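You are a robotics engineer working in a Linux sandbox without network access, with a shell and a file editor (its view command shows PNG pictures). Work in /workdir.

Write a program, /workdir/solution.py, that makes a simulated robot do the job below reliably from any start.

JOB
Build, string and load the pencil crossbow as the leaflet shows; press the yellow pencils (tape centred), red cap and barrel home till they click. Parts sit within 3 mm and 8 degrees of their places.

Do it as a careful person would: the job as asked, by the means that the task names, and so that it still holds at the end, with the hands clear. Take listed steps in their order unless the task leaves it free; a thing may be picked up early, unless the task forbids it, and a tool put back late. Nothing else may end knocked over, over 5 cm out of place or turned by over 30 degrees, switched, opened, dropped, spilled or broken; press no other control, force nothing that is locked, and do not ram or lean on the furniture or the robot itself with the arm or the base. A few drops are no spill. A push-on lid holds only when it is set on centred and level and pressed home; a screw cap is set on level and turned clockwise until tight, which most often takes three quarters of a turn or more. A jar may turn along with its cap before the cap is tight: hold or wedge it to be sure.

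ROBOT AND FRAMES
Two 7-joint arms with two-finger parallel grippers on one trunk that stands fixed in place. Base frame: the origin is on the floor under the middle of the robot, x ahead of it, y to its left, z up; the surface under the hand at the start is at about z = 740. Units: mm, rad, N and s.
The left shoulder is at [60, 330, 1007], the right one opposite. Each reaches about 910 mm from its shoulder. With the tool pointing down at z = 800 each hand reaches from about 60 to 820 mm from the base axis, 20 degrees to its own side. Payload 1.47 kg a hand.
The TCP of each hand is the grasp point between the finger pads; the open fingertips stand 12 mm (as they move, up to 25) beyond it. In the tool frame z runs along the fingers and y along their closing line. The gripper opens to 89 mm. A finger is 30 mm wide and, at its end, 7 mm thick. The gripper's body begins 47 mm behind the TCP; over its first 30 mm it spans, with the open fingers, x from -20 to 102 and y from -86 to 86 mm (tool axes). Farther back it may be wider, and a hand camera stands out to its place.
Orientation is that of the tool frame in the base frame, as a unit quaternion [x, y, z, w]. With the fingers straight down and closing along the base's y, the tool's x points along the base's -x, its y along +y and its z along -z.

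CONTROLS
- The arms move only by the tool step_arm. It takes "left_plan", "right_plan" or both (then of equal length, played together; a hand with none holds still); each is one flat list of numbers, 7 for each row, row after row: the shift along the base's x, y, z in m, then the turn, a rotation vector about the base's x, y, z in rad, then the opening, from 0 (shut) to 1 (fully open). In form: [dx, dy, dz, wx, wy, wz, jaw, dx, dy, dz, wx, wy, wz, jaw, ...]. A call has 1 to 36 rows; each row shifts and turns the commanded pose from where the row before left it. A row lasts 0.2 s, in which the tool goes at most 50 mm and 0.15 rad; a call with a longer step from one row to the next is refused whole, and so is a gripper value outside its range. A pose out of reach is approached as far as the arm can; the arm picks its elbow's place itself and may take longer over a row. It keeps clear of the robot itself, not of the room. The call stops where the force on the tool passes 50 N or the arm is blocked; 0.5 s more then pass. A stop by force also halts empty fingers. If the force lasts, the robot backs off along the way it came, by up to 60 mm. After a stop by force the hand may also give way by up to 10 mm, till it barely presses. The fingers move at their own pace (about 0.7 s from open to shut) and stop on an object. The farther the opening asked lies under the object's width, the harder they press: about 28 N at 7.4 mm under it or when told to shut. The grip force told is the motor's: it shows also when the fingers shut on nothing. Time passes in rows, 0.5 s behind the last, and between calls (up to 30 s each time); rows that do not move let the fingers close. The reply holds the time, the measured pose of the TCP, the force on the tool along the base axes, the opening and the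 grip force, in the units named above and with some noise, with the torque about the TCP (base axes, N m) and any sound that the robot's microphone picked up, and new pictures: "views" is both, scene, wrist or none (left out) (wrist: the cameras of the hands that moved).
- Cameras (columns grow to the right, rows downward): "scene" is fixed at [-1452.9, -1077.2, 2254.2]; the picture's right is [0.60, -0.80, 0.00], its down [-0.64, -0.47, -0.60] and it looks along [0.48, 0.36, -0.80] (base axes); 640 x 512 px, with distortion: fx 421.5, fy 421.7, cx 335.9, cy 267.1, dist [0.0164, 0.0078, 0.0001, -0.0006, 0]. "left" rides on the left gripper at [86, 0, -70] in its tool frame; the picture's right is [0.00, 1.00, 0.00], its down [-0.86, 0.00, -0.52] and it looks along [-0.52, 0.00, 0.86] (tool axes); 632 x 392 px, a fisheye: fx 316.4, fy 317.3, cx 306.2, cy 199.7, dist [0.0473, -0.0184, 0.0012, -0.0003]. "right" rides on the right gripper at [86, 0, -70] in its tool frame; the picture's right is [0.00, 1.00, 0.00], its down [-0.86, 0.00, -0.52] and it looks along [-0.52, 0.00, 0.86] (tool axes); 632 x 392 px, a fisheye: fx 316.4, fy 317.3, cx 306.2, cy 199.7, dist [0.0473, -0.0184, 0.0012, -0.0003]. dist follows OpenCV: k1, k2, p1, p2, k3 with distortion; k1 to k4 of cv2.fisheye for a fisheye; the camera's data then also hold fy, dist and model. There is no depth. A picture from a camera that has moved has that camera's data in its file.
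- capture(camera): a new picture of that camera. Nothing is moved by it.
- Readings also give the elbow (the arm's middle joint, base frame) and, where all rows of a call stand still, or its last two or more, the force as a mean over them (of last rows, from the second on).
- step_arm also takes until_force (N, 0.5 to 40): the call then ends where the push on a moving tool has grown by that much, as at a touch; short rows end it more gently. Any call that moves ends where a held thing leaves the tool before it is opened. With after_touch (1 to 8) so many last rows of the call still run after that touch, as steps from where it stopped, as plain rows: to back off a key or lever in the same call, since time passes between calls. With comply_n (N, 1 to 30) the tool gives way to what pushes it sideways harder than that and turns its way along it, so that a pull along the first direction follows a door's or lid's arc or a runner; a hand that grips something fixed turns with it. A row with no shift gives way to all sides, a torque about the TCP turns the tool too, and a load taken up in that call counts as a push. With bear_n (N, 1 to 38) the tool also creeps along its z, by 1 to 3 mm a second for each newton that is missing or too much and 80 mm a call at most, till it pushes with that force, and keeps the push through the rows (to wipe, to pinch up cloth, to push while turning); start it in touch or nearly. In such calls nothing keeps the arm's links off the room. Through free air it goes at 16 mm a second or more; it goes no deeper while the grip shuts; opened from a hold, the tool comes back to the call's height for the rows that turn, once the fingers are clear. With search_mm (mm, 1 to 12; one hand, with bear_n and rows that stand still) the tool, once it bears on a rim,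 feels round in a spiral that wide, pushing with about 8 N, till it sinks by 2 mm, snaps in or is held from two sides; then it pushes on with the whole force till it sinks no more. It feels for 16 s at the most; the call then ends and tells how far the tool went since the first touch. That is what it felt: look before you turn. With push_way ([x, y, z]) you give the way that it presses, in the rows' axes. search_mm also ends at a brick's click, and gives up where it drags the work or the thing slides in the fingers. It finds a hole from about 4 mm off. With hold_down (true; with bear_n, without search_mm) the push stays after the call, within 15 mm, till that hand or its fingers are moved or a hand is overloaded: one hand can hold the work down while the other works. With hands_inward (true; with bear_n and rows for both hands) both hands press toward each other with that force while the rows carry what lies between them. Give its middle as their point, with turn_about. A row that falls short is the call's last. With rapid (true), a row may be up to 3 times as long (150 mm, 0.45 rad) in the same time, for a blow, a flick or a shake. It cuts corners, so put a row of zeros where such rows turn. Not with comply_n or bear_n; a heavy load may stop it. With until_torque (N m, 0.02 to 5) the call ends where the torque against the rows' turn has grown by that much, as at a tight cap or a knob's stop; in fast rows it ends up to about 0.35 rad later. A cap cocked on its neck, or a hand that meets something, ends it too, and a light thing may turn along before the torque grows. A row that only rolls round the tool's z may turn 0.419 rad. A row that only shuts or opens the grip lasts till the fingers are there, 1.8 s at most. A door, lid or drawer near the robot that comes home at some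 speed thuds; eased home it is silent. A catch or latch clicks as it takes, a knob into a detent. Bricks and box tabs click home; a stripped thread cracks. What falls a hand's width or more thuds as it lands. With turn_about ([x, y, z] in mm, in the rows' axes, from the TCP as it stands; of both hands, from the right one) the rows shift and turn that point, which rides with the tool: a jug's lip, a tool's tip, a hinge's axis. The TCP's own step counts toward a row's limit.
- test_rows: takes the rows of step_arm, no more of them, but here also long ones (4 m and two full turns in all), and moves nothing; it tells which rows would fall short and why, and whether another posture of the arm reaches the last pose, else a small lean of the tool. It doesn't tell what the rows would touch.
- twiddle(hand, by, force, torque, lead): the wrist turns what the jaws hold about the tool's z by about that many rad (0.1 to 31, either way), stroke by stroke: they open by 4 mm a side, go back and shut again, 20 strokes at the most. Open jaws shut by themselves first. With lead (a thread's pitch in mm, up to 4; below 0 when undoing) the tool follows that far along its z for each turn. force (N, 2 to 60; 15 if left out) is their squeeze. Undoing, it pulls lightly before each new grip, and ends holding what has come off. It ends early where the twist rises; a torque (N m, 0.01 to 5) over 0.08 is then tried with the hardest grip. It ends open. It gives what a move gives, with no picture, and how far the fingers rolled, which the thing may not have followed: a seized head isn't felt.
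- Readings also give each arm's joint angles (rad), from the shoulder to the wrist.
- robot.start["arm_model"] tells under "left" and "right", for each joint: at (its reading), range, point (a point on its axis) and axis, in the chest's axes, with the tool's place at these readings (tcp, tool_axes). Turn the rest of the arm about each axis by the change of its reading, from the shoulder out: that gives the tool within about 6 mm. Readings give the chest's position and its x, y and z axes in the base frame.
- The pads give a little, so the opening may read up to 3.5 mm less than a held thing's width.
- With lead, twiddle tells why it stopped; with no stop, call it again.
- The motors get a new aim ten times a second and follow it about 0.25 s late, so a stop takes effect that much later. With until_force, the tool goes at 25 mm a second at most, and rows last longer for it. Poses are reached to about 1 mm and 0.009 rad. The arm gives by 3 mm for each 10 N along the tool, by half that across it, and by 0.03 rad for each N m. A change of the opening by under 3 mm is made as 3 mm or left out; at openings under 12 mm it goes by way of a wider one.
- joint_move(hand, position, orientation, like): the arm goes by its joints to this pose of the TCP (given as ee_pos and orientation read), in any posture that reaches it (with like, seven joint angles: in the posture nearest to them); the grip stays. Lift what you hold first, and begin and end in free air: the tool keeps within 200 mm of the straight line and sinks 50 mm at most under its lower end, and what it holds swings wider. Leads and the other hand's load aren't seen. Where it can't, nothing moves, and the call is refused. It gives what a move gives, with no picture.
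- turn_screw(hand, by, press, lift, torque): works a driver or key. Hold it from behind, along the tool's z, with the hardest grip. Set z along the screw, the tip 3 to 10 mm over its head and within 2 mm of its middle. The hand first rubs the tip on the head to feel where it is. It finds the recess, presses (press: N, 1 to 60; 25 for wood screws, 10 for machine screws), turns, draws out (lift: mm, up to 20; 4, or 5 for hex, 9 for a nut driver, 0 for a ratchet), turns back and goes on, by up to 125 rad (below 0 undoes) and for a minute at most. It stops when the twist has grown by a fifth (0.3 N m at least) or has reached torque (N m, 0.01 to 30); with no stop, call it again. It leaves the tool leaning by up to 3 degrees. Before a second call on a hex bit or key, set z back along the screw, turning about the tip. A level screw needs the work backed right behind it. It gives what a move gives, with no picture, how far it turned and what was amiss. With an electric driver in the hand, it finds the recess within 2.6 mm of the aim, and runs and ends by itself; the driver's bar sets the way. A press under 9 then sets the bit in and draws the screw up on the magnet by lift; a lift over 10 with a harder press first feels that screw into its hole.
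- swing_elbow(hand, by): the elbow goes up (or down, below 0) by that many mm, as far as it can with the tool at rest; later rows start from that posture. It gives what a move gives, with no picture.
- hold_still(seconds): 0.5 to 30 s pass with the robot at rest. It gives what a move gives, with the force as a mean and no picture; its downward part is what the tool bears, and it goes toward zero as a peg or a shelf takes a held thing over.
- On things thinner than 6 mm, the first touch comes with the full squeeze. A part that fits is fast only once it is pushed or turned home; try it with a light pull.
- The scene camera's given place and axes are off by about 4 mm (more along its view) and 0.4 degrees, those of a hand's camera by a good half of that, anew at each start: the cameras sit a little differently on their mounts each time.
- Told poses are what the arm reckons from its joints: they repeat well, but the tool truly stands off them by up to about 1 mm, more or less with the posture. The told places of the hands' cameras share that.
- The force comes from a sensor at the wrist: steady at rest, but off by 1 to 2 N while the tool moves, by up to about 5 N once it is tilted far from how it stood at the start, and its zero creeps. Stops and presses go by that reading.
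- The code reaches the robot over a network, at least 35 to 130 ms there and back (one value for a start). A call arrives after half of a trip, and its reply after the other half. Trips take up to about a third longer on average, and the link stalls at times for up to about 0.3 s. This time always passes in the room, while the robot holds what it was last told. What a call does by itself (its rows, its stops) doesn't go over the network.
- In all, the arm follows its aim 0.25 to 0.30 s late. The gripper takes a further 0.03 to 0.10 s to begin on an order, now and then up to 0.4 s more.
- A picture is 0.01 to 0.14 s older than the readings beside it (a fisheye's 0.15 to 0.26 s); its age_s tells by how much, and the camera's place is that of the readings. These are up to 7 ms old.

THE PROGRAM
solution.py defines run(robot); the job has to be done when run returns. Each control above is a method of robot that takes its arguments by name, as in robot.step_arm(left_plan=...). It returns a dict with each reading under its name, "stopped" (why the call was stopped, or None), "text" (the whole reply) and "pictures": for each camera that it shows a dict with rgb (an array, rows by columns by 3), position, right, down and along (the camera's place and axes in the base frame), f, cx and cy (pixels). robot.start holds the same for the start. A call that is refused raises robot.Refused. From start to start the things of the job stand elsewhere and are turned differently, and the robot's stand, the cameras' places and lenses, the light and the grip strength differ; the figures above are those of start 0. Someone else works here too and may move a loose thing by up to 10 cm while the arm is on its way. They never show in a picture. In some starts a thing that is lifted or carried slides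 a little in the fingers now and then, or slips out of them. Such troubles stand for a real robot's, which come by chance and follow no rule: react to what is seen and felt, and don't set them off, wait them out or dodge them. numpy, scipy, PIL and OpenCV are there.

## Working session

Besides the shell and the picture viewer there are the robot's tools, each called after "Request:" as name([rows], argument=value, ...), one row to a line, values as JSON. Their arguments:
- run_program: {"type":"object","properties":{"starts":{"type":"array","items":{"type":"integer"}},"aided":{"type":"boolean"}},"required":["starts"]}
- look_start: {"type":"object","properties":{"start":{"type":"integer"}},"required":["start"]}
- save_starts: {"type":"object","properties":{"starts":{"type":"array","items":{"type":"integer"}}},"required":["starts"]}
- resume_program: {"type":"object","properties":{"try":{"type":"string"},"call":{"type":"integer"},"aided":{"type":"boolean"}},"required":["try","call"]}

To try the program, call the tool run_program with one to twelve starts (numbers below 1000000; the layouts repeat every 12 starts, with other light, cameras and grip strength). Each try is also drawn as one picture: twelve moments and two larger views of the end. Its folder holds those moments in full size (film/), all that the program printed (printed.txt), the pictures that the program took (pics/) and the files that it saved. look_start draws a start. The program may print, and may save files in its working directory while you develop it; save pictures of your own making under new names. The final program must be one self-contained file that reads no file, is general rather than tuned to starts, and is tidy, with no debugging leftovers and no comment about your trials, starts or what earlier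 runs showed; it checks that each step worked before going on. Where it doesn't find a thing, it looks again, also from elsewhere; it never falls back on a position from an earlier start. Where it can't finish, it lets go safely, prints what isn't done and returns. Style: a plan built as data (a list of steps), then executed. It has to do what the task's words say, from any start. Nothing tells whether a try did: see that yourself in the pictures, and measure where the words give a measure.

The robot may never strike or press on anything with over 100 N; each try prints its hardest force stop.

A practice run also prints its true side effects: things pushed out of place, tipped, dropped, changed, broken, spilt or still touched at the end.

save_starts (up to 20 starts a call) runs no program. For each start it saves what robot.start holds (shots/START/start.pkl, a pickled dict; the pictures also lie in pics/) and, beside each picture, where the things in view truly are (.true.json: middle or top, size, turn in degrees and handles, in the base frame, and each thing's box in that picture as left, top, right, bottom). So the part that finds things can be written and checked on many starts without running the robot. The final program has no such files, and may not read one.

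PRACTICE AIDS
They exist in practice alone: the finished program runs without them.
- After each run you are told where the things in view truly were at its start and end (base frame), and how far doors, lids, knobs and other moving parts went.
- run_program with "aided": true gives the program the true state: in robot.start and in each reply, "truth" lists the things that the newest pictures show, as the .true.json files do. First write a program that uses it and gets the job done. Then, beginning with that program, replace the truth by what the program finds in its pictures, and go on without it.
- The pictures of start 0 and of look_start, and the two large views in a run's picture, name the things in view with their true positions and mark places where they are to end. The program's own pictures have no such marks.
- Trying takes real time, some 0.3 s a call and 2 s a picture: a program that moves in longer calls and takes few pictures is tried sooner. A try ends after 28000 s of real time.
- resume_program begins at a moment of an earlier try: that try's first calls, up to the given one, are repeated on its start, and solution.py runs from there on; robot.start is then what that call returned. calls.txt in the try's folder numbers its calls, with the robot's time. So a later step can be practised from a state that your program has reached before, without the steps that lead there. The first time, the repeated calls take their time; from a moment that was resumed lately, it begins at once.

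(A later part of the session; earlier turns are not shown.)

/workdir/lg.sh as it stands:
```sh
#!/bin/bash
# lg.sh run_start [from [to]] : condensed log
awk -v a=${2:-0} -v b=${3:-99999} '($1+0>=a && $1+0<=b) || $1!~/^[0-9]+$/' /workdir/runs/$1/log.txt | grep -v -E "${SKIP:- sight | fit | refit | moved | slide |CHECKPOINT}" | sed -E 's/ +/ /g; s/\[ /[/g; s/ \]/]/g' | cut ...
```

View /workdir/v/a.png

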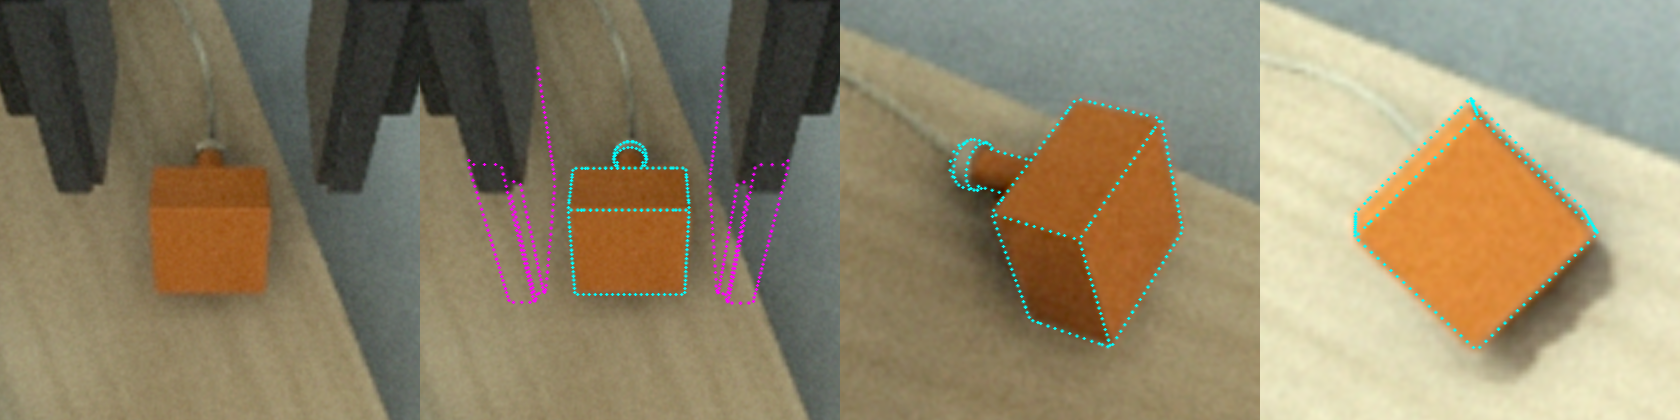

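```bash
cd /workdir; for r in 021_start0 020_start0; do ./lg.sh $r 885 1600 | grep -E "choose.*cost|picked|studied" | cut -c1-135; done; grep -n "grip" start0/*.txt 2>/dev/null | head -3
```

```text
 885 studied tip [327.62 237.27 774.22] tilt 134.8 yaw 65.5 0.85 ERR [0.62 0.27 0.22] true yaw 155.0 tilt 135
 885 choose tip 12520 101876 108 13 left cost 28.04 w 23 open 34.0 drop 0.0 tip [3.86 0. 1.04] lean 30>15 yaw -115>-90 seatcost 25.0
 898 picked [0.35 0.28 -1.11 -0.29 -0.13 0.1] opening 16.3 width 23 force [0. -1.1 1.5]
 912 studied tip [327.91 237.34 774.38] tilt 134.8 yaw 65.4 0.81 ERR [-0.09 0.34 0.38] true yaw 155.0 tilt 135
 912 choose tip 12520 102254 155 42 left cost 28.45 w 23 open 34.0 drop 0.0 tip [3.46 0. -1.81] lean 22>23 yaw -114>-90 seatcost 25.0
 925 picked [0.3 0.46 -0.14 -0.03 0.28 -0.16] opening 16.3 width 23 force [0.2 -0.7 1.8]
 939 studied tip [328.12 237.36 774.05] tilt 134.8 yaw 66.1 0.82 ERR [0.12 0.36 0.05] true yaw 156.0 tilt 135
 939 choose tip 12520 101816 200 55 left cost 28.63 w 23 open 34.0 drop 0.0 tip [-1.26 0. 2.77] lean 30>15 yaw -114>-90 seatcost 25.0
 952 picked [0.44 -0.03 -1.01 0.06 -0.05 -0.39] opening 16.3 width 23 force [-0.4 -0.2 3.3]
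 999 studied tip [328.36 237.68 774.18] tilt 134.9 yaw 66.6 0.83 ERR [0.36 0.68 0.18] true yaw 156.0 tilt 135
 999 choose tip 12520 101735 203 65 left cost 28.72 w 23 open 34.0 drop 0.0 tip [7.72 0. -5.03] lean 37>8 yaw -113>-90 seatcost 25.0
1008 picked [-0.27 0.13 -0.15 -0.17 0.11 0.05] opening 16.7 width 23 force [0. -0.3 0.1]
1022 studied tip [328.72 238.01 774.25] tilt 134.9 yaw 65.8 0.82 ERR [-0.28 0.01 0.25] true yaw 156.0 tilt 135
1022 choose tip 12520 102059 255 132 left cost 28.85 w 23 open 34.0 drop 0.0 tip [-0.7 0. -3.54] lean 22>23 yaw -114>-90 seatcost 25.0
1035 picked [-0.53 -0.24 -0.76 0.04 -0.12 0.04] opening 16.3 width 23 force [0.5 -1.7 1.7]
1082 studied tip [328.46 238.54 774.07] tilt 134.9 yaw 65.7 0.81 ERR [0.46 0.54 0.07] true yaw 156.0 tilt 135
1082 choose tip 12520 101741 155 45 left cost 28.50 w 23 open 34.0 drop 0.0 tip [5.08 0. 2.1] lean 22>23 yaw -114>-90 seatcost 25.0
1095 picked [-0.75 0.53 0.27 0.14 0.53 -0.43] opening 16.3 width 23 force [0.3 -0.5 0.3]
1109 studied tip [329.13 238.46 773.99] tilt 135.0 yaw 66.5 0.82 ERR [0.13 0.46 -0.01] true yaw 157.0 tilt 135
1109 choose tip 12520 101488 270 96 left cost 29.00 w 23 open 34.0 drop 0.0 tip [0.86 0. 6.44] lean 30>15 yaw -113>-90 seatcost 25.0
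1122 picked [0.04 0.1 -0.66 0.01 0.1 -0.36] opening 16.3 width 23 force [0.2 -0.4 0.2]
 928 studied tip [334.07 212.94 780.73] tilt 0.0 yaw 85.9 0.64 ERR [0.07 -0.06 0.73] true yaw 86.0 tilt 0
 928 choose tip final 638 6 1 right cost 1.66 w 23 open 34 drop 0.0 tip [0. 0. -5.5] lean 0>0 yaw -94>-1 seatcost 0.0
 940 picked [0.79 -0.55 -1.2 0.16 -0.17 0.] opening 23.6 width 23 force [-1.9 0.8 1.8]
1101 studied tip [334.49 198.87 781.88] tilt 7.2 yaw -95.8 0.76 ERR [0.49 -0.13 -0.12] true yaw 174.0 tilt 7
1101 choose tip final 949 23 1 right cost 1.80 w 23 open 34 drop 0.0 tip [0. 0. -4.] lean 7>0 yaw -96>179 seatcost 0.0
1115 picked [0.55 0.59 -0.3 -0. -0. 0.13] opening 22.8 width 23 force [1.6 1.1 1.1]
1215 studied tip [364.75 123.9 800.22] tilt 176.4 yaw -171.9 0.78 ERR [-1.25 -0.1 -13.78] true yaw -82.0 tilt 4
1215 choose tip stage 219838 348 44 right cost 29.11 w 23 open 34.0 drop 0.0 tip [6.5 0. 0.01] lean 26>23 yaw 8>30 seatcost 25.0
1228 picked [-0.52 0.06 0.61 -0.08 0.47 -0.05] opening 23.6 width 23 force [0.6 1.3 -0.8]
1253 studied tip [331.26 204.38 784.51] tilt 10.1 yaw 38.5 0.72 ERR [0.26 -0.62 0.51] true yaw -51.0 tilt 10
1253 choose tip final 626 10 1 right cost 2.33 w 23 open 34 drop 0.0 tip [0. 0. -5.5] lean 10>0 yaw -142>-1 seatcost 0.0
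1269 picked [0.1 0.24 0.02 0.26 0.32 0.08] opening 22.8 width 23 force [0.1 1.3 -1.3]
1332 studied tip [487.08 131.05 791.42] tilt 173.7 yaw -1.5 0.75 ERR [-0.92 1.05 -13.58] true yaw 88.0 tilt 7
1332 choose tip stage 201866 5 5 right cost 27.47 w 23 open 34.0 drop 0.0 tip [3.5 0. 6.06] lean 29>16 yaw 177>180 seatcost 25.0
1345 picked [-0.31 -0.69 0.06 -0.12 -0.08 -0.03] opening 23.2 width 23 force [1.1 2.1 -1.]
1371 studied tip [330.9 205.44 785.2] tilt 12.0 yaw -179.9 0.83 ERR [-0.1 -0.56 0.2] true yaw 90.0 tilt 12
1371 choose tip final 823 1 1 right cost 0.59 w 23 open 34 drop 0.0 tip [0.91 0. -6.94] lean 5>7 yaw -0>-3 seatcost 0.0
1387 picked [-0.51 -0.36 -0.09 -0.12 0.3 0.02] opening 22.8 width 23 force [0.3 1.1 -0.8]
1488 studied tip [412.9 188.41 778.35] tilt 90.0 yaw 77.4 0.7 ERR [-0.1 -0.59 1.35] true yaw 71.0 tilt 90
1488 choose tip final 939 13 2 right cost 1.53 w 23 open 34 drop 0.0 tip [0. 0. -4.] lean 0>0 yaw -90>172 seatcost 0.0
1488 choose tip stage 92742 1158 1409 right cost 16.27 w 23 open 34.0 drop 0.0 tip [0. -3.97 0.52] lean 7>55 yaw -13>180 seatcost 4.7
1501 picked [0.16 -0.51 -0.43 -0.05 0.13 0.3] opening 16.3 width 23 force [0.1 1.5 1.]
1513 studied tip [412.89 187.48 778.32] tilt 90.0 yaw 77.7 0.8 ERR [-0.11 -0.52 1.32] true yaw 73.0 tilt 90
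1513 choose tip final 939 13 2 right cost 1.53 w 23 open 34 drop 0.0 tip [0. 0. -4.] lean 0>0 yaw -90>172 seatcost 0.0
1513 choose tip stage 92709 1158 1174 right cost 18.42 w 23 open 34.0 drop 0.0 tip [0. -3.97 0.52] lean 8>55 yaw -12>180 seatcost 4.7
1524 picked [0.17 0.7 0.65 0.52 -0.14 -0.35] opening 16.3 width 23 force [0.4 1.1 -0.2]
```

```bash
cd /workdir && ls && wc -l src/*.py && cat src/h_steps.py
```

```text
bak
cal0.pkl
cam.py
dev.py
ed.py
fj.py
fj2.py
fj3.py
fp.py
hx.py
jig.pkl
kin.py
leaf.py
lg.sh
lib0.py
m1.py
m2.py
mk.py
mkfit.py
mr.pkl
p1.py
pics
q.py
resume.txt
runs
shots
show.py
sl.py
solution.py
src
start0
t.py
t2.py
t3.py
t4.py
t5.py
t6.py
v
x0.py
x1.py
   181 src/a_geom.py
   126 src/b_models.py
   308 src/c_fit.py
   367 src/d_find.py
   209 src/e_arm.py
   277 src/f_cell.py
   414 src/g_grasp.py
   432 src/h_steps.py
  2314 total
# ---------------------------------------------------------------- the crossbow as the leaflet shows it

# Each part's kind and its pose on the jig
SEATS = {
    "saddle": ("saddle", shift(0, 0, 48)),
    "first yellow pencil": ("yellow", shift(4.2, 0, 56.6) @ turn(EZ, 90)),
    "second yellow pencil": ("yellow", shift(-4.2, 0, 56.6) @ turn(EZ, 90)),
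    "first green pencil": ("green", shift(-64, 4.2, 63.8)),
    "second green pencil": ("green", shift(-64, -4.2, 63.8)),
    "cap": ("cap", shift(0, 0, 62.1)),
    "right band": ("band", shift(0, -53.8, 56.6) @ turn(EZ, 90)),
    "left band": ("band", shift(0, 53.8, 56.6) @ turn(EZ, -90)),
    "peg": ("peg", shift(-141.5, 0, 63.8)),
    "barrel": ("barrel", shift(49.5, 0, 75.6)),
    "right tip": ("tip", shift(0, -79.3, 56.6) @ turn(EZ, 90)),
    "left tip": ("tip", shift(0, 79.3, 56.6) @ turn(EZ, -90)),
    "dart": ("dart", shift(89.5, 0, 75.6)),
}

# How a part slides on: along or against its x, how far from its seat it meets its guides, where and how high
# it can be rested on them to feel their height, where the hand stops, the guides' kind, and the hands that can do it
Thread = collections.namedtuple("Thread", "sign entry rest rise stop guides hands")
THREADS = {
    "band": Thread(1, 40.8, 24, 9.56, 0, "yellow", ("right",)),
    "tip": Thread(1, 19.7, 6, 10.16, -1.5, "yellow", ("right",)),
    "peg": Thread(1, 22.7, 6, 9.56, -1.5, "green", ("left",)),
    "dart": Thread(-1, 79.7, 75, 5.4, 39, "barrel", HANDS),
}
# Where the fingertips press, on the jig, the heading of their closing line, their opening and the first force tried
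Press = collections.namedtuple("Press", "point across opening force")
PRESSES = {
    "first yellow pencil": Press((0, 0, 60.8), 90, 38, 12),
    "second yellow pencil": Press((-14, 0, 60.8), 90, 38, 19),
    "cap": Press((-2, 0, 72.5), 0, 0, 27),
    "barrel": Press((32, 0, 79.6), 0, 0, 23),
}


def goal(cell, name):
    return cell.jig() @ SEATS[name][1]


def matched(part, T):
    """A part's pose, taken by that one of its symmetries which is nearest to another pose."""
    return min((part.T @ S for S in SYMMETRIES[part.kind]), key=lambda U: apart(U, T)[1])


def misplacement(part, T):
    """A part's offset from a pose in that pose's axes, and the angle between them."""
    U = matched(part, T)
    degrees = angle(U[:3, 0], T[:3, 0]) if part.kind in RODS else apart(U, T)[1]
    return apply(inverse(T), U[:3, 3]), degrees


def in_place(part, T):
    offset, degrees = misplacement(part, T)
    return np.linalg.norm(offset * [1, 1, 0.7]) < 2.2 and degrees < (6 if part.kind in THREADS else 4)


def adopt(cell, name, part):
    """Counts a part as built in."""
    T = goal(cell, name)
    cell.loose.remove(part)
    cell.built[name] = Part(part.kind, T @ shift(*misplacement(part, T)[0][:2]))


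def verify(cell, arm, name, part):
    """Looks whether a part that was let go sits in its place."""
    views = cell.inspect(arm, goal(cell, name)[:3, 3], ROD_VIEWS if part.kind in ("yellow", "green") else CHECK_VIEWS)
    part.T = goal(cell, name)
    if not cell.refit("jig", views):
        raise Failure("the jig is not where it was")
    screens, fits = cell.bodies([part]), []
    for along in (0, 4):
        seen = Part(part.kind, goal(cell, name), (3, 1, 1, 0.001 if part.kind in RODS else 0.03, 0.03, 0.03))
        align(seen, views, apply(pose(seen.T[:3, :3]), grid(2 * along, along / 2, along / 2)), screens, most=None)
        fits.append(fit([seen], views, (4, 3, 2, 1.5), screens, settle=False))
    seen = max(fits, key=lambda p: p.score)
    log("   verify", name, rel(goal(cell, name), seen.T), [round(float(p.score), 2) for p in fits], TRUTH(seen))
    if seen.convincing():
        part.T = seen.T
    if not seen.convincing() or not in_place(seen, goal(cell, name)):
        raise Failure(f"the {name} is not in its place")
    adopt(cell, name, part)


# ---------------------------------------------------------------- working with shut fingers

def upright_hand(cell, poses_for, opening, without):
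    """The handiest arm and upright tool poses that are free and in reach; poses_for gives them for a turn of the hand."""
    options = []
    for arm, flip in itertools.product(cell.arms.values(), (0, 180)):
        poses = poses_for(flip)
        if all(cell.room(arm, T, opening, 2, without=without, alone=True) > 0.5 and arm.chain.posture(T) is not None for T in poses):
            distance, degrees = apart(arm.tool(), poses[0])
            options.append((effort(arm.hand, np.array(poses))[0].max() + distance / 400 + degrees / 400, arm, poses))
    if not options:
        raise Failure("no hand can get there")
    return min(options, key=lambda option: option[0])[1:]


def shove(cell, part, T, distance):
    """Pushes a rod by its end, with the fingers' edge, to a pose from some distance along its x."""
    end = part.shape.centre[0] + np.sign(distance) * (part.shape.half[0] + 16)
    height = fingertip(0) - (8 if part.kind == "dart" else 3)
    aside = 0 if part.kind in ("dart", "barrel") else 3 * np.sign(apply(inverse(T), cell.jig()[:3, 3])[1])
    stations = [T @ shift(end + distance + 5 * np.sign(distance), -aside, height + up) for up in (30, 0)] + [T @ shift(end, -aside, height)]
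    arm, (above, start, finish) = upright_hand(cell, lambda flip: [S @ turn(EZ, flip) @ DOWN for S in stations], 0, [part])
    cell.travel(arm, above, 0)
    if not arm.move(start, mm=4, until_force=2):
        arm.settle(start)
        back = shift(*T[:3, 0] * np.sign(distance) * 4)
        if not arm.move(back @ finish, mm=2, until_force=3):
            arm.move(finish, mm=0.6, until_force=2, rest=2)
        log("   shoved", rel(finish, arm.tool()), arm.rig.reply["stopped"] and "touch", arm.force())
        arm.move(back @ arm.tool())
    arm.lift(APPROACH)
    return arm


def hold_jig(cell, worker, tools):
    """Has the other hand hold the jig down, clear of the worker in all its poses."""
    arm, options = cell.rig.other(worker), []
    in_way = [Body(shape, T) for T in tools for shape in hand_shapes(30)]
    links = worker.chain.links(worker.joints())
    for spot, lean, yaw in itertools.product(lattice((-150, -120, -75, 52), (-68, -50, 50, 68)), (0, 15, 30, 40), range(0, 360, 45)):
        point = apply(cell.jig(), [*spot, JIG_TOP])
        away, inset = point - tools[-1][:3, 3], min(spot[0] + 165, 75 - spot[0]) + 87.5 - abs(spot[1])
        for toward in (heading(-away), arm.bearing(point))[:1 + bool(lean)]:
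            R = leaning(yaw, toward, lean)
            T = shift(*point - np.r_[apply(R, [0, 0, fingertip(0)])[:2], apply(R, fingers(0).corners)[:, 2].min()]) @ R
            options.append((0.5 * effort(arm.hand, T[None])[0][0] + (250 / np.linalg.norm(away)) ** 2 + 70 / inset, T))
    best = np.inf, None
    for cost, T in sorted(options, key=lambda option: option[0]):
        if cost >= best[0]:
            break
        room = min(clearance(Body(shape, U), in_way, 60) for U in (raised(T, 30), raised(T, 70)) for shape in hand_shapes(0)[2:])
        cost += ((60 - room) / 15) ** 2
        if room > 15 and cost < best[0] and all(cell.room(arm, raised(T, up), 0, 9, alone=True) > 8 for up in (9, 25, 50)):
            postures = [arm.chain.posture(raised(T, up)) for up in (0, 110)]
            if all(joints is not None for joints in postures):
                cost += (max(190 - np.linalg.norm(arm.chain.links(postures[0])[:, None] - links, axis=2).min(), 0) / 25) ** 2
                best = min(best, (cost, T), key=lambda option: option[0])
    T = best[1]
    if T is None:
        raise Failure("there is no room to hold the jig")
    log("   hold", round(best[0], 1), apply(inverse(cell.jig()) @ T, [0, 0, 24.6]), stance(T))
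    cell.holder = arm
    cell.travel(arm, raised(T, 30), 0)
    arm.move(raised(T, 5), mm=5, until_force=3)
    if not arm.move(raised(T, -5), mm=1, until_force=3):
        raise Failure("the holding hand did not find the jig")
    arm.play(arm.still(8), bear_n=20, hold_down=True, push_way=[0, 0, -1])
    log("   held", rel(T, arm.tool()), arm.force())


def free_jig(cell):
    arm = cell.holder
    if arm:
        arm.lift(45)
        cell.park(arm)
        cell.holder = None


# ---------------------------------------------------------------- the steps

def lay(cell, name):
    """Lays a part into its seat from above."""
    kind = SEATS[name][0]
    part = cell.locate(kind, HANDS, goal(cell, name)[:3, 3])
    offset, degrees = misplacement(part, goal(cell, name))
    if in_place(part, goal(cell, name)):
        return adopt(cell, name, part)
    if kind in RODS and np.linalg.norm(offset[1:]) < 2 and degrees < 2.5 and abs(offset[0]) < 30 and cell.attempt < 4:
        return verify(cell, shove(cell, part, goal(cell, name), offset[0]), name, part)
    choice = fetch(cell, part, Seat([goal(cell, name)], HANDS, 11 * (kind in RODS), 0))
    arm = choice.arm
    cell.travel(arm, holding(arm, raised(goal(cell, name), max(choice.drop + 12, 18))))
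    sight_load(cell, arm)
    T = raised(goal(cell, name), choice.drop)
    if cell.room(arm, raised(holding(arm, T), 3), arm.width) < 0 or not arm.reaches([holding(arm, T)]):
        raise Failure(f"the {name} has slid too far in the fingers")
    cell.clicks = cell.rig.clicks
    lower(cell, arm, T)
    verify(cell, arm, name, let_go(cell, arm))


def press(cell, name):
    """Presses a part home with the fingertips until it clicks."""
    point, across, opening, force = PRESSES[name]
    top = cell.jig() @ shift(*point) @ shift(z=fingertip(opening))
    arm, (above, near) = upright_hand(cell, lambda flip: [raised(top, up) @ turn(EZ, across + 90 + flip) @ DOWN for up in (22, 4)], opening, [])
    if cell.rig.clicks == cell.clicks:
        cell.travel(arm, above, opening)
        arm.move(near, mm=5, until_force=3)
        arm.settle(near)
        arm.move(raised(near, -9), mm=1, until_force=3)
        touch = arm.tool()
        for push in np.minimum(force + np.array([0, 7, 14]), 38):
            arm.move(raised(touch, -26), mm=0.8, until_force=float(push))
            log("   pressed", push, rel(raised(near, -4), arm.tool()), arm.force(), cell.rig.clicks - cell.clicks)
            if cell.rig.clicks > cell.clicks:
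                break
        arm.lift(APPROACH)
    part = cell.built.pop(name)
    cell.loose.append(part)
    try:
        verify(cell, arm, name, part)
    except Failure:
        adopt(cell, name, part)
        raise
    if cell.rig.clicks == cell.clicks:
        raise Failure(f"the {name} did not click")


def out_from(T, thread, distance, up=0.0):
    """The pose of a part that is still some way from its seat on its guides."""
    return raised(T @ shift(-thread.sign * distance), up)


def on_guides(cell, name, thread, view, screens):
    """A part's seat, moved sideways and turned onto the rods that guide it as the view shows them."""
    known = [part for part in cell.built.values() if part.kind == thread.guides]
    guides = [Part(part.kind, part.T, (1, 0.4, 0.02, 1e-4, 1e-4, 0.004)) for part in known]
    fit(guides, [view], (3, 2, 1.5), cell.bodies(known) + screens, settle=False)
    local = np.array([inverse(goal(cell, name)) @ guide.T for guide in guides])
    slopes = local[:, 1, 0] / local[:, 0, 0]
    aside = np.mean(local[:, 1, 3] - slopes * local[:, 0, 3])
    log("   guides", round(aside, 2), np.degrees(slopes), [round(float(g.score), 2) for g in guides])
    return goal(cell, name) @ shift(y=aside) @ turn(EZ, np.degrees(slopes.mean()))


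def slide(cell, arm, T, thread):
    """Pushes the load along its guides step by step, giving way sideways. Gives how far it stays from its seat."""
    rest, axes = arm.feel(), T[:3, :3] * [thread.sign, 1, 1]
    for _ in range(60):
        cell.check_load(arm)
        short = (T - arm.tool() @ arm.load.T)[:3, 3] @ axes[:, 0]
        force = (arm.force() - rest) @ axes
        log("      slide", rel(T, arm.tool() @ arm.load.T), "F", force, "M", arm.read("ft_torque") @ axes)
        entering = short > thread.entry - 4
        if short < thread.stop + 0.3 or -force[0] > (2.5 if thread.sign < 0 else 5 if entering or short < 1.5 else 9):
            break
        step = 1.0 if entering or short < 2.5 else min(4, 1 + (thread.entry - short) / 6, short - 1.6)
        give = np.where(np.abs(force[1:]) > 0.4, force[1:] * [0.12, 0.2], 0)
        arm.play([arm.row(np.r_[axes @ [min(step, short - thread.stop), *give], 0, 0, 0])] + arm.still(3))
    return short


def finish_slide(cell, arm, name, thread):
    """Makes up for what the jig has given way."""
    if thread.sign > 0 and cell.refit("jig", [arm.look()], [arm.load], reach=6):
        T = goal(cell, name)
        if (T - arm.tool() @ arm.load.T)[:3, 3] @ T[:3, 0] > 0.8:
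            slide(cell, arm, T, thread)


def enter(cell, arm, name, thread):
    """Feels the guides' height with the load, then slides it onto them."""
    view = sight_load(cell, arm)
    T = on_guides(cell, name, thread, view, [arm.load])
    resting = out_from(T, thread, thread.rest, thread.rise)
    if min(cell.room(arm, holding(arm, U), arm.width) for U in (resting, out_from(T, thread, thread.stop))) < -0.5:
        raise Failure(f"the {name} has slid too far in the fingers")
    arm.settle(holding(arm, raised(resting, 4)))
    touched = arm.move(holding(arm, raised(resting, -5)), mm=0.5, until_force=1 if thread.sign < 0 else 1.5)
    cell.check_load(arm)
    felt = (resting - arm.tool() @ arm.load.T)[2, 3]
    log("   touch", rel(resting, arm.tool() @ arm.load.T), bool(touched))
    if not touched:
        raise Failure(f"the {name} did not meet its guides")
    arm.load.T = arm.load.T @ shift(z=felt)
    arm.lift(3)
    arm.move(holding(arm, out_from(T, thread, thread.entry + 4, thread.rise + 3)), mm=8)
    for aside, up in ((0, 0), (0, 0.7), (0, -0.7), (0.8, 0), (-0.8, 0), (0, 1.4), (0, -1.4), (1.5, 0), (-1.5, 0)):
        start = holding(arm, out_from(T, thread, thread.entry + 3, up) @ shift(y=aside))
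        arm.move(start, mm=6, until_force=4)
        arm.settle(start, 0.15)
        if slide(cell, arm, T, thread) < thread.entry - 5:
            return finish_slide(cell, arm, name, thread)
        log("   jammed", aside, up)
        arm.move(shift(*-5 * thread.sign * T[:3, 0]) @ arm.tool(), mm=3)
    arm.lift(APPROACH)
    raise Failure(f"the {name} does not go on")


def engaged(part, T, thread):
    offset, degrees = misplacement(part, T)
    return np.linalg.norm(offset[1:]) < 5 and degrees < 25 and -15 < -thread.sign * offset[0] < thread.entry


def bring(cell, arm, name, T):
    """Carries the load to the jig. The string is led round behind the barrel."""
    other, side = twin(cell, arm.load), np.sign(SEATS[name][1][1, 3])
    if other is None:
        cell.travel(arm, holding(arm, T))
    elif other in cell.loose:
        stand_twin(cell, arm, T, apply(cell.jig(), [-98, 52 * side, JIG_TOP]))
        carry_slowly(cell, arm, [pose(T[:3, :3], apply(cell.jig(), [-40, 85 * side, 120])), T])
    else:
        anchor, held = apply(other.T, RING), arm.tool() @ arm.load.T
        path = sweep(anchor, heading(held[:3, 3] - anchor), heading(cell.jig()[:3, :3] @ [-0.1, side, 0]), 21)
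        carry_slowly(cell, arm, path + [T])
        log("   led", arm.force())


def mount(cell, name, part, thread):
    """Takes a loose part and slides it onto its guides. Gives the arm that did it, and the part."""
    stations = [out_from(goal(cell, name), thread, *at) for at in (
        (thread.rest, thread.rise), (thread.entry + 4, 0), (max(thread.stop, 0), 0))]
    arm = fetch(cell, part, Seat(stations, thread.hands, 0, 0)).arm
    bring(cell, arm, name, raised(stations[0], 9))
    if thread.sign > 0:
        hold_jig(cell, arm, [holding(arm, T) for T in [raised(stations[2], APPROACH)] + stations[1:]])
    enter(cell, arm, name, thread)
    return arm, let_go(cell, arm)


def thread_on(cell, name):
    """Slides a band, a tip or the peg onto its pair of pencils while the other hand holds the jig."""
    kind = SEATS[name][0]
    thread = THREADS[kind]
    part = cell.locate(kind, thread.hands, goal(cell, name)[:3, 3])
    T = goal(cell, name)
    if in_place(part, T):
        return adopt(cell, name, part)
    if engaged(part, T, thread):
        short = -misplacement(part, T)[0][0]
        part.T = out_from(T, thread, short)
        choice = choose(cell, part, [Seat([T], thread.hands, 0, 0)], grips(kind, True), [np.eye(4)])
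        if choice is None:
            raise Failure(f"the {name} can't be gripped where it sits")
        arm = choice.arm
        pick(cell, choice, lift=0)
        try:
            hold_jig(cell, arm, [U @ choice.grip.tool for U in (raised(T, APPROACH), part.T, T)])
            slide(cell, arm, T, thread) if short > 0 else arm.move(holding(arm, T), mm=1, until_force=8)
        finally:
            part = let_go(cell, arm) if arm.load else part
    else:
        arm, part = mount(cell, name, part, thread)
    free_jig(cell)
    verify(cell, arm, name, part)


def load(cell, name):
    """Slides the dart's shaft into the barrel, and pushes its head home."""
    thread = THREADS["dart"]
    part = cell.locate("dart", HANDS, goal(cell, name)[:3, 3])
    if not engaged(part, goal(cell, name), thread):
        part = mount(cell, name, part, thread)[1]
    distance = max(misplacement(part, goal(cell, name))[0][0], 1)
    verify(cell, shove(cell, part, goal(cell, name), distance), name, part)


def confirm(cell, name):
    """Looks at a part once more, and puts it right if later work has moved it."""
    if name not in cell.built:
        return thread_on(cell, name)
    part = cell.built.pop(name)
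    cell.loose.append(part)
    verify(cell, cell.handiest(part.middle(), ("right",)), name, part)


PLAN = [
    (lay, "saddle"),
    (lay, "first yellow pencil"), (press, "first yellow pencil"),
    (lay, "second yellow pencil"), (press, "second yellow pencil"),
    (lay, "first green pencil"), (lay, "second green pencil"),
    (lay, "cap"), (press, "cap"),
    (thread_on, "right band"), (thread_on, "left band"),
    (thread_on, "peg"),
    (lay, "barrel"), (press, "barrel"),
    (thread_on, "right tip"), (thread_on, "left tip"),
    (load, "dart"),
    (confirm, "right band"), (confirm, "left band"), (confirm, "right tip"), (confirm, "left tip"), (confirm, "peg"),
]
ATTEMPTS = 7


# ---------------------------------------------------------------- carrying out the plan

def empty_hands(cell):
    """Lets go of the jig, and sets down what a hand still holds."""
    free_jig(cell)
    for arm in cell.arms.values():
        if arm.load:
            cell.check_load(arm)
            places = free_places(cell, arm.load)
            R = pose((arm.tool() @ arm.load.T)[:3, :3])
            poses = [resting_on(arm.load.kind, turn(EZ, yaw) @ R, place) for place in places[twin(cell, arm.load) in cell.loose:]
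                     for yaw in (0, 45, -45, 90, -90, 135, -135, 180)]
            poses = [T for T in poses if arm.chain.posture(holding(arm, T)) is not None] or poses
            arm.lift(25, until_force=6)
            set_down(cell, arm, max(poses, key=lambda T: round(cell.room(arm, holding(arm, raised(T, 6)), arm.width + RELEASE, 5, arm.load))))


def perform(cell, action, name):
    """Tries a step until it has worked. Gives the last trouble if it never did."""
    trouble = None
    for cell.attempt in range(ATTEMPTS):
        try:
            log("STEP", action.__name__, name, cell.attempt, cell.rig.reply["clock"])
            empty_hands(cell)
            if not cell.surveys or cell.attempt in (3, 5) or "jig" in str(trouble):
                cell.survey()
            action(cell, name)
            return None
        except (Failure, cell.rig.robot.Refused) as failure:
            log("FAILURE", failure, WHERE())
            trouble = failure
    return trouble


def stand_back(cell):
    for finish in (empty_hands, lambda c: c.park(c.arms["left"]), lambda c: c.park(c.arms["right"])):
        try:
            finish(cell)
        except (Failure, cell.rig.robot.Refused) as failure:
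            print("While standing back:", failure)


def run(robot):
    cell = Cell(robot, [kind for kind, _ in SEATS.values()])
    for number, (action, name) in enumerate(PLAN):
        trouble = perform(cell, action, name)
        if trouble:
            print(f"Stopped because {trouble}. Not done:", "; ".join(f"{a.__name__} {n}" for a, n in PLAN[number:]))
            break
    else:
        print("The crossbow is built, strung and loaded.")
    stand_back(cell)
```

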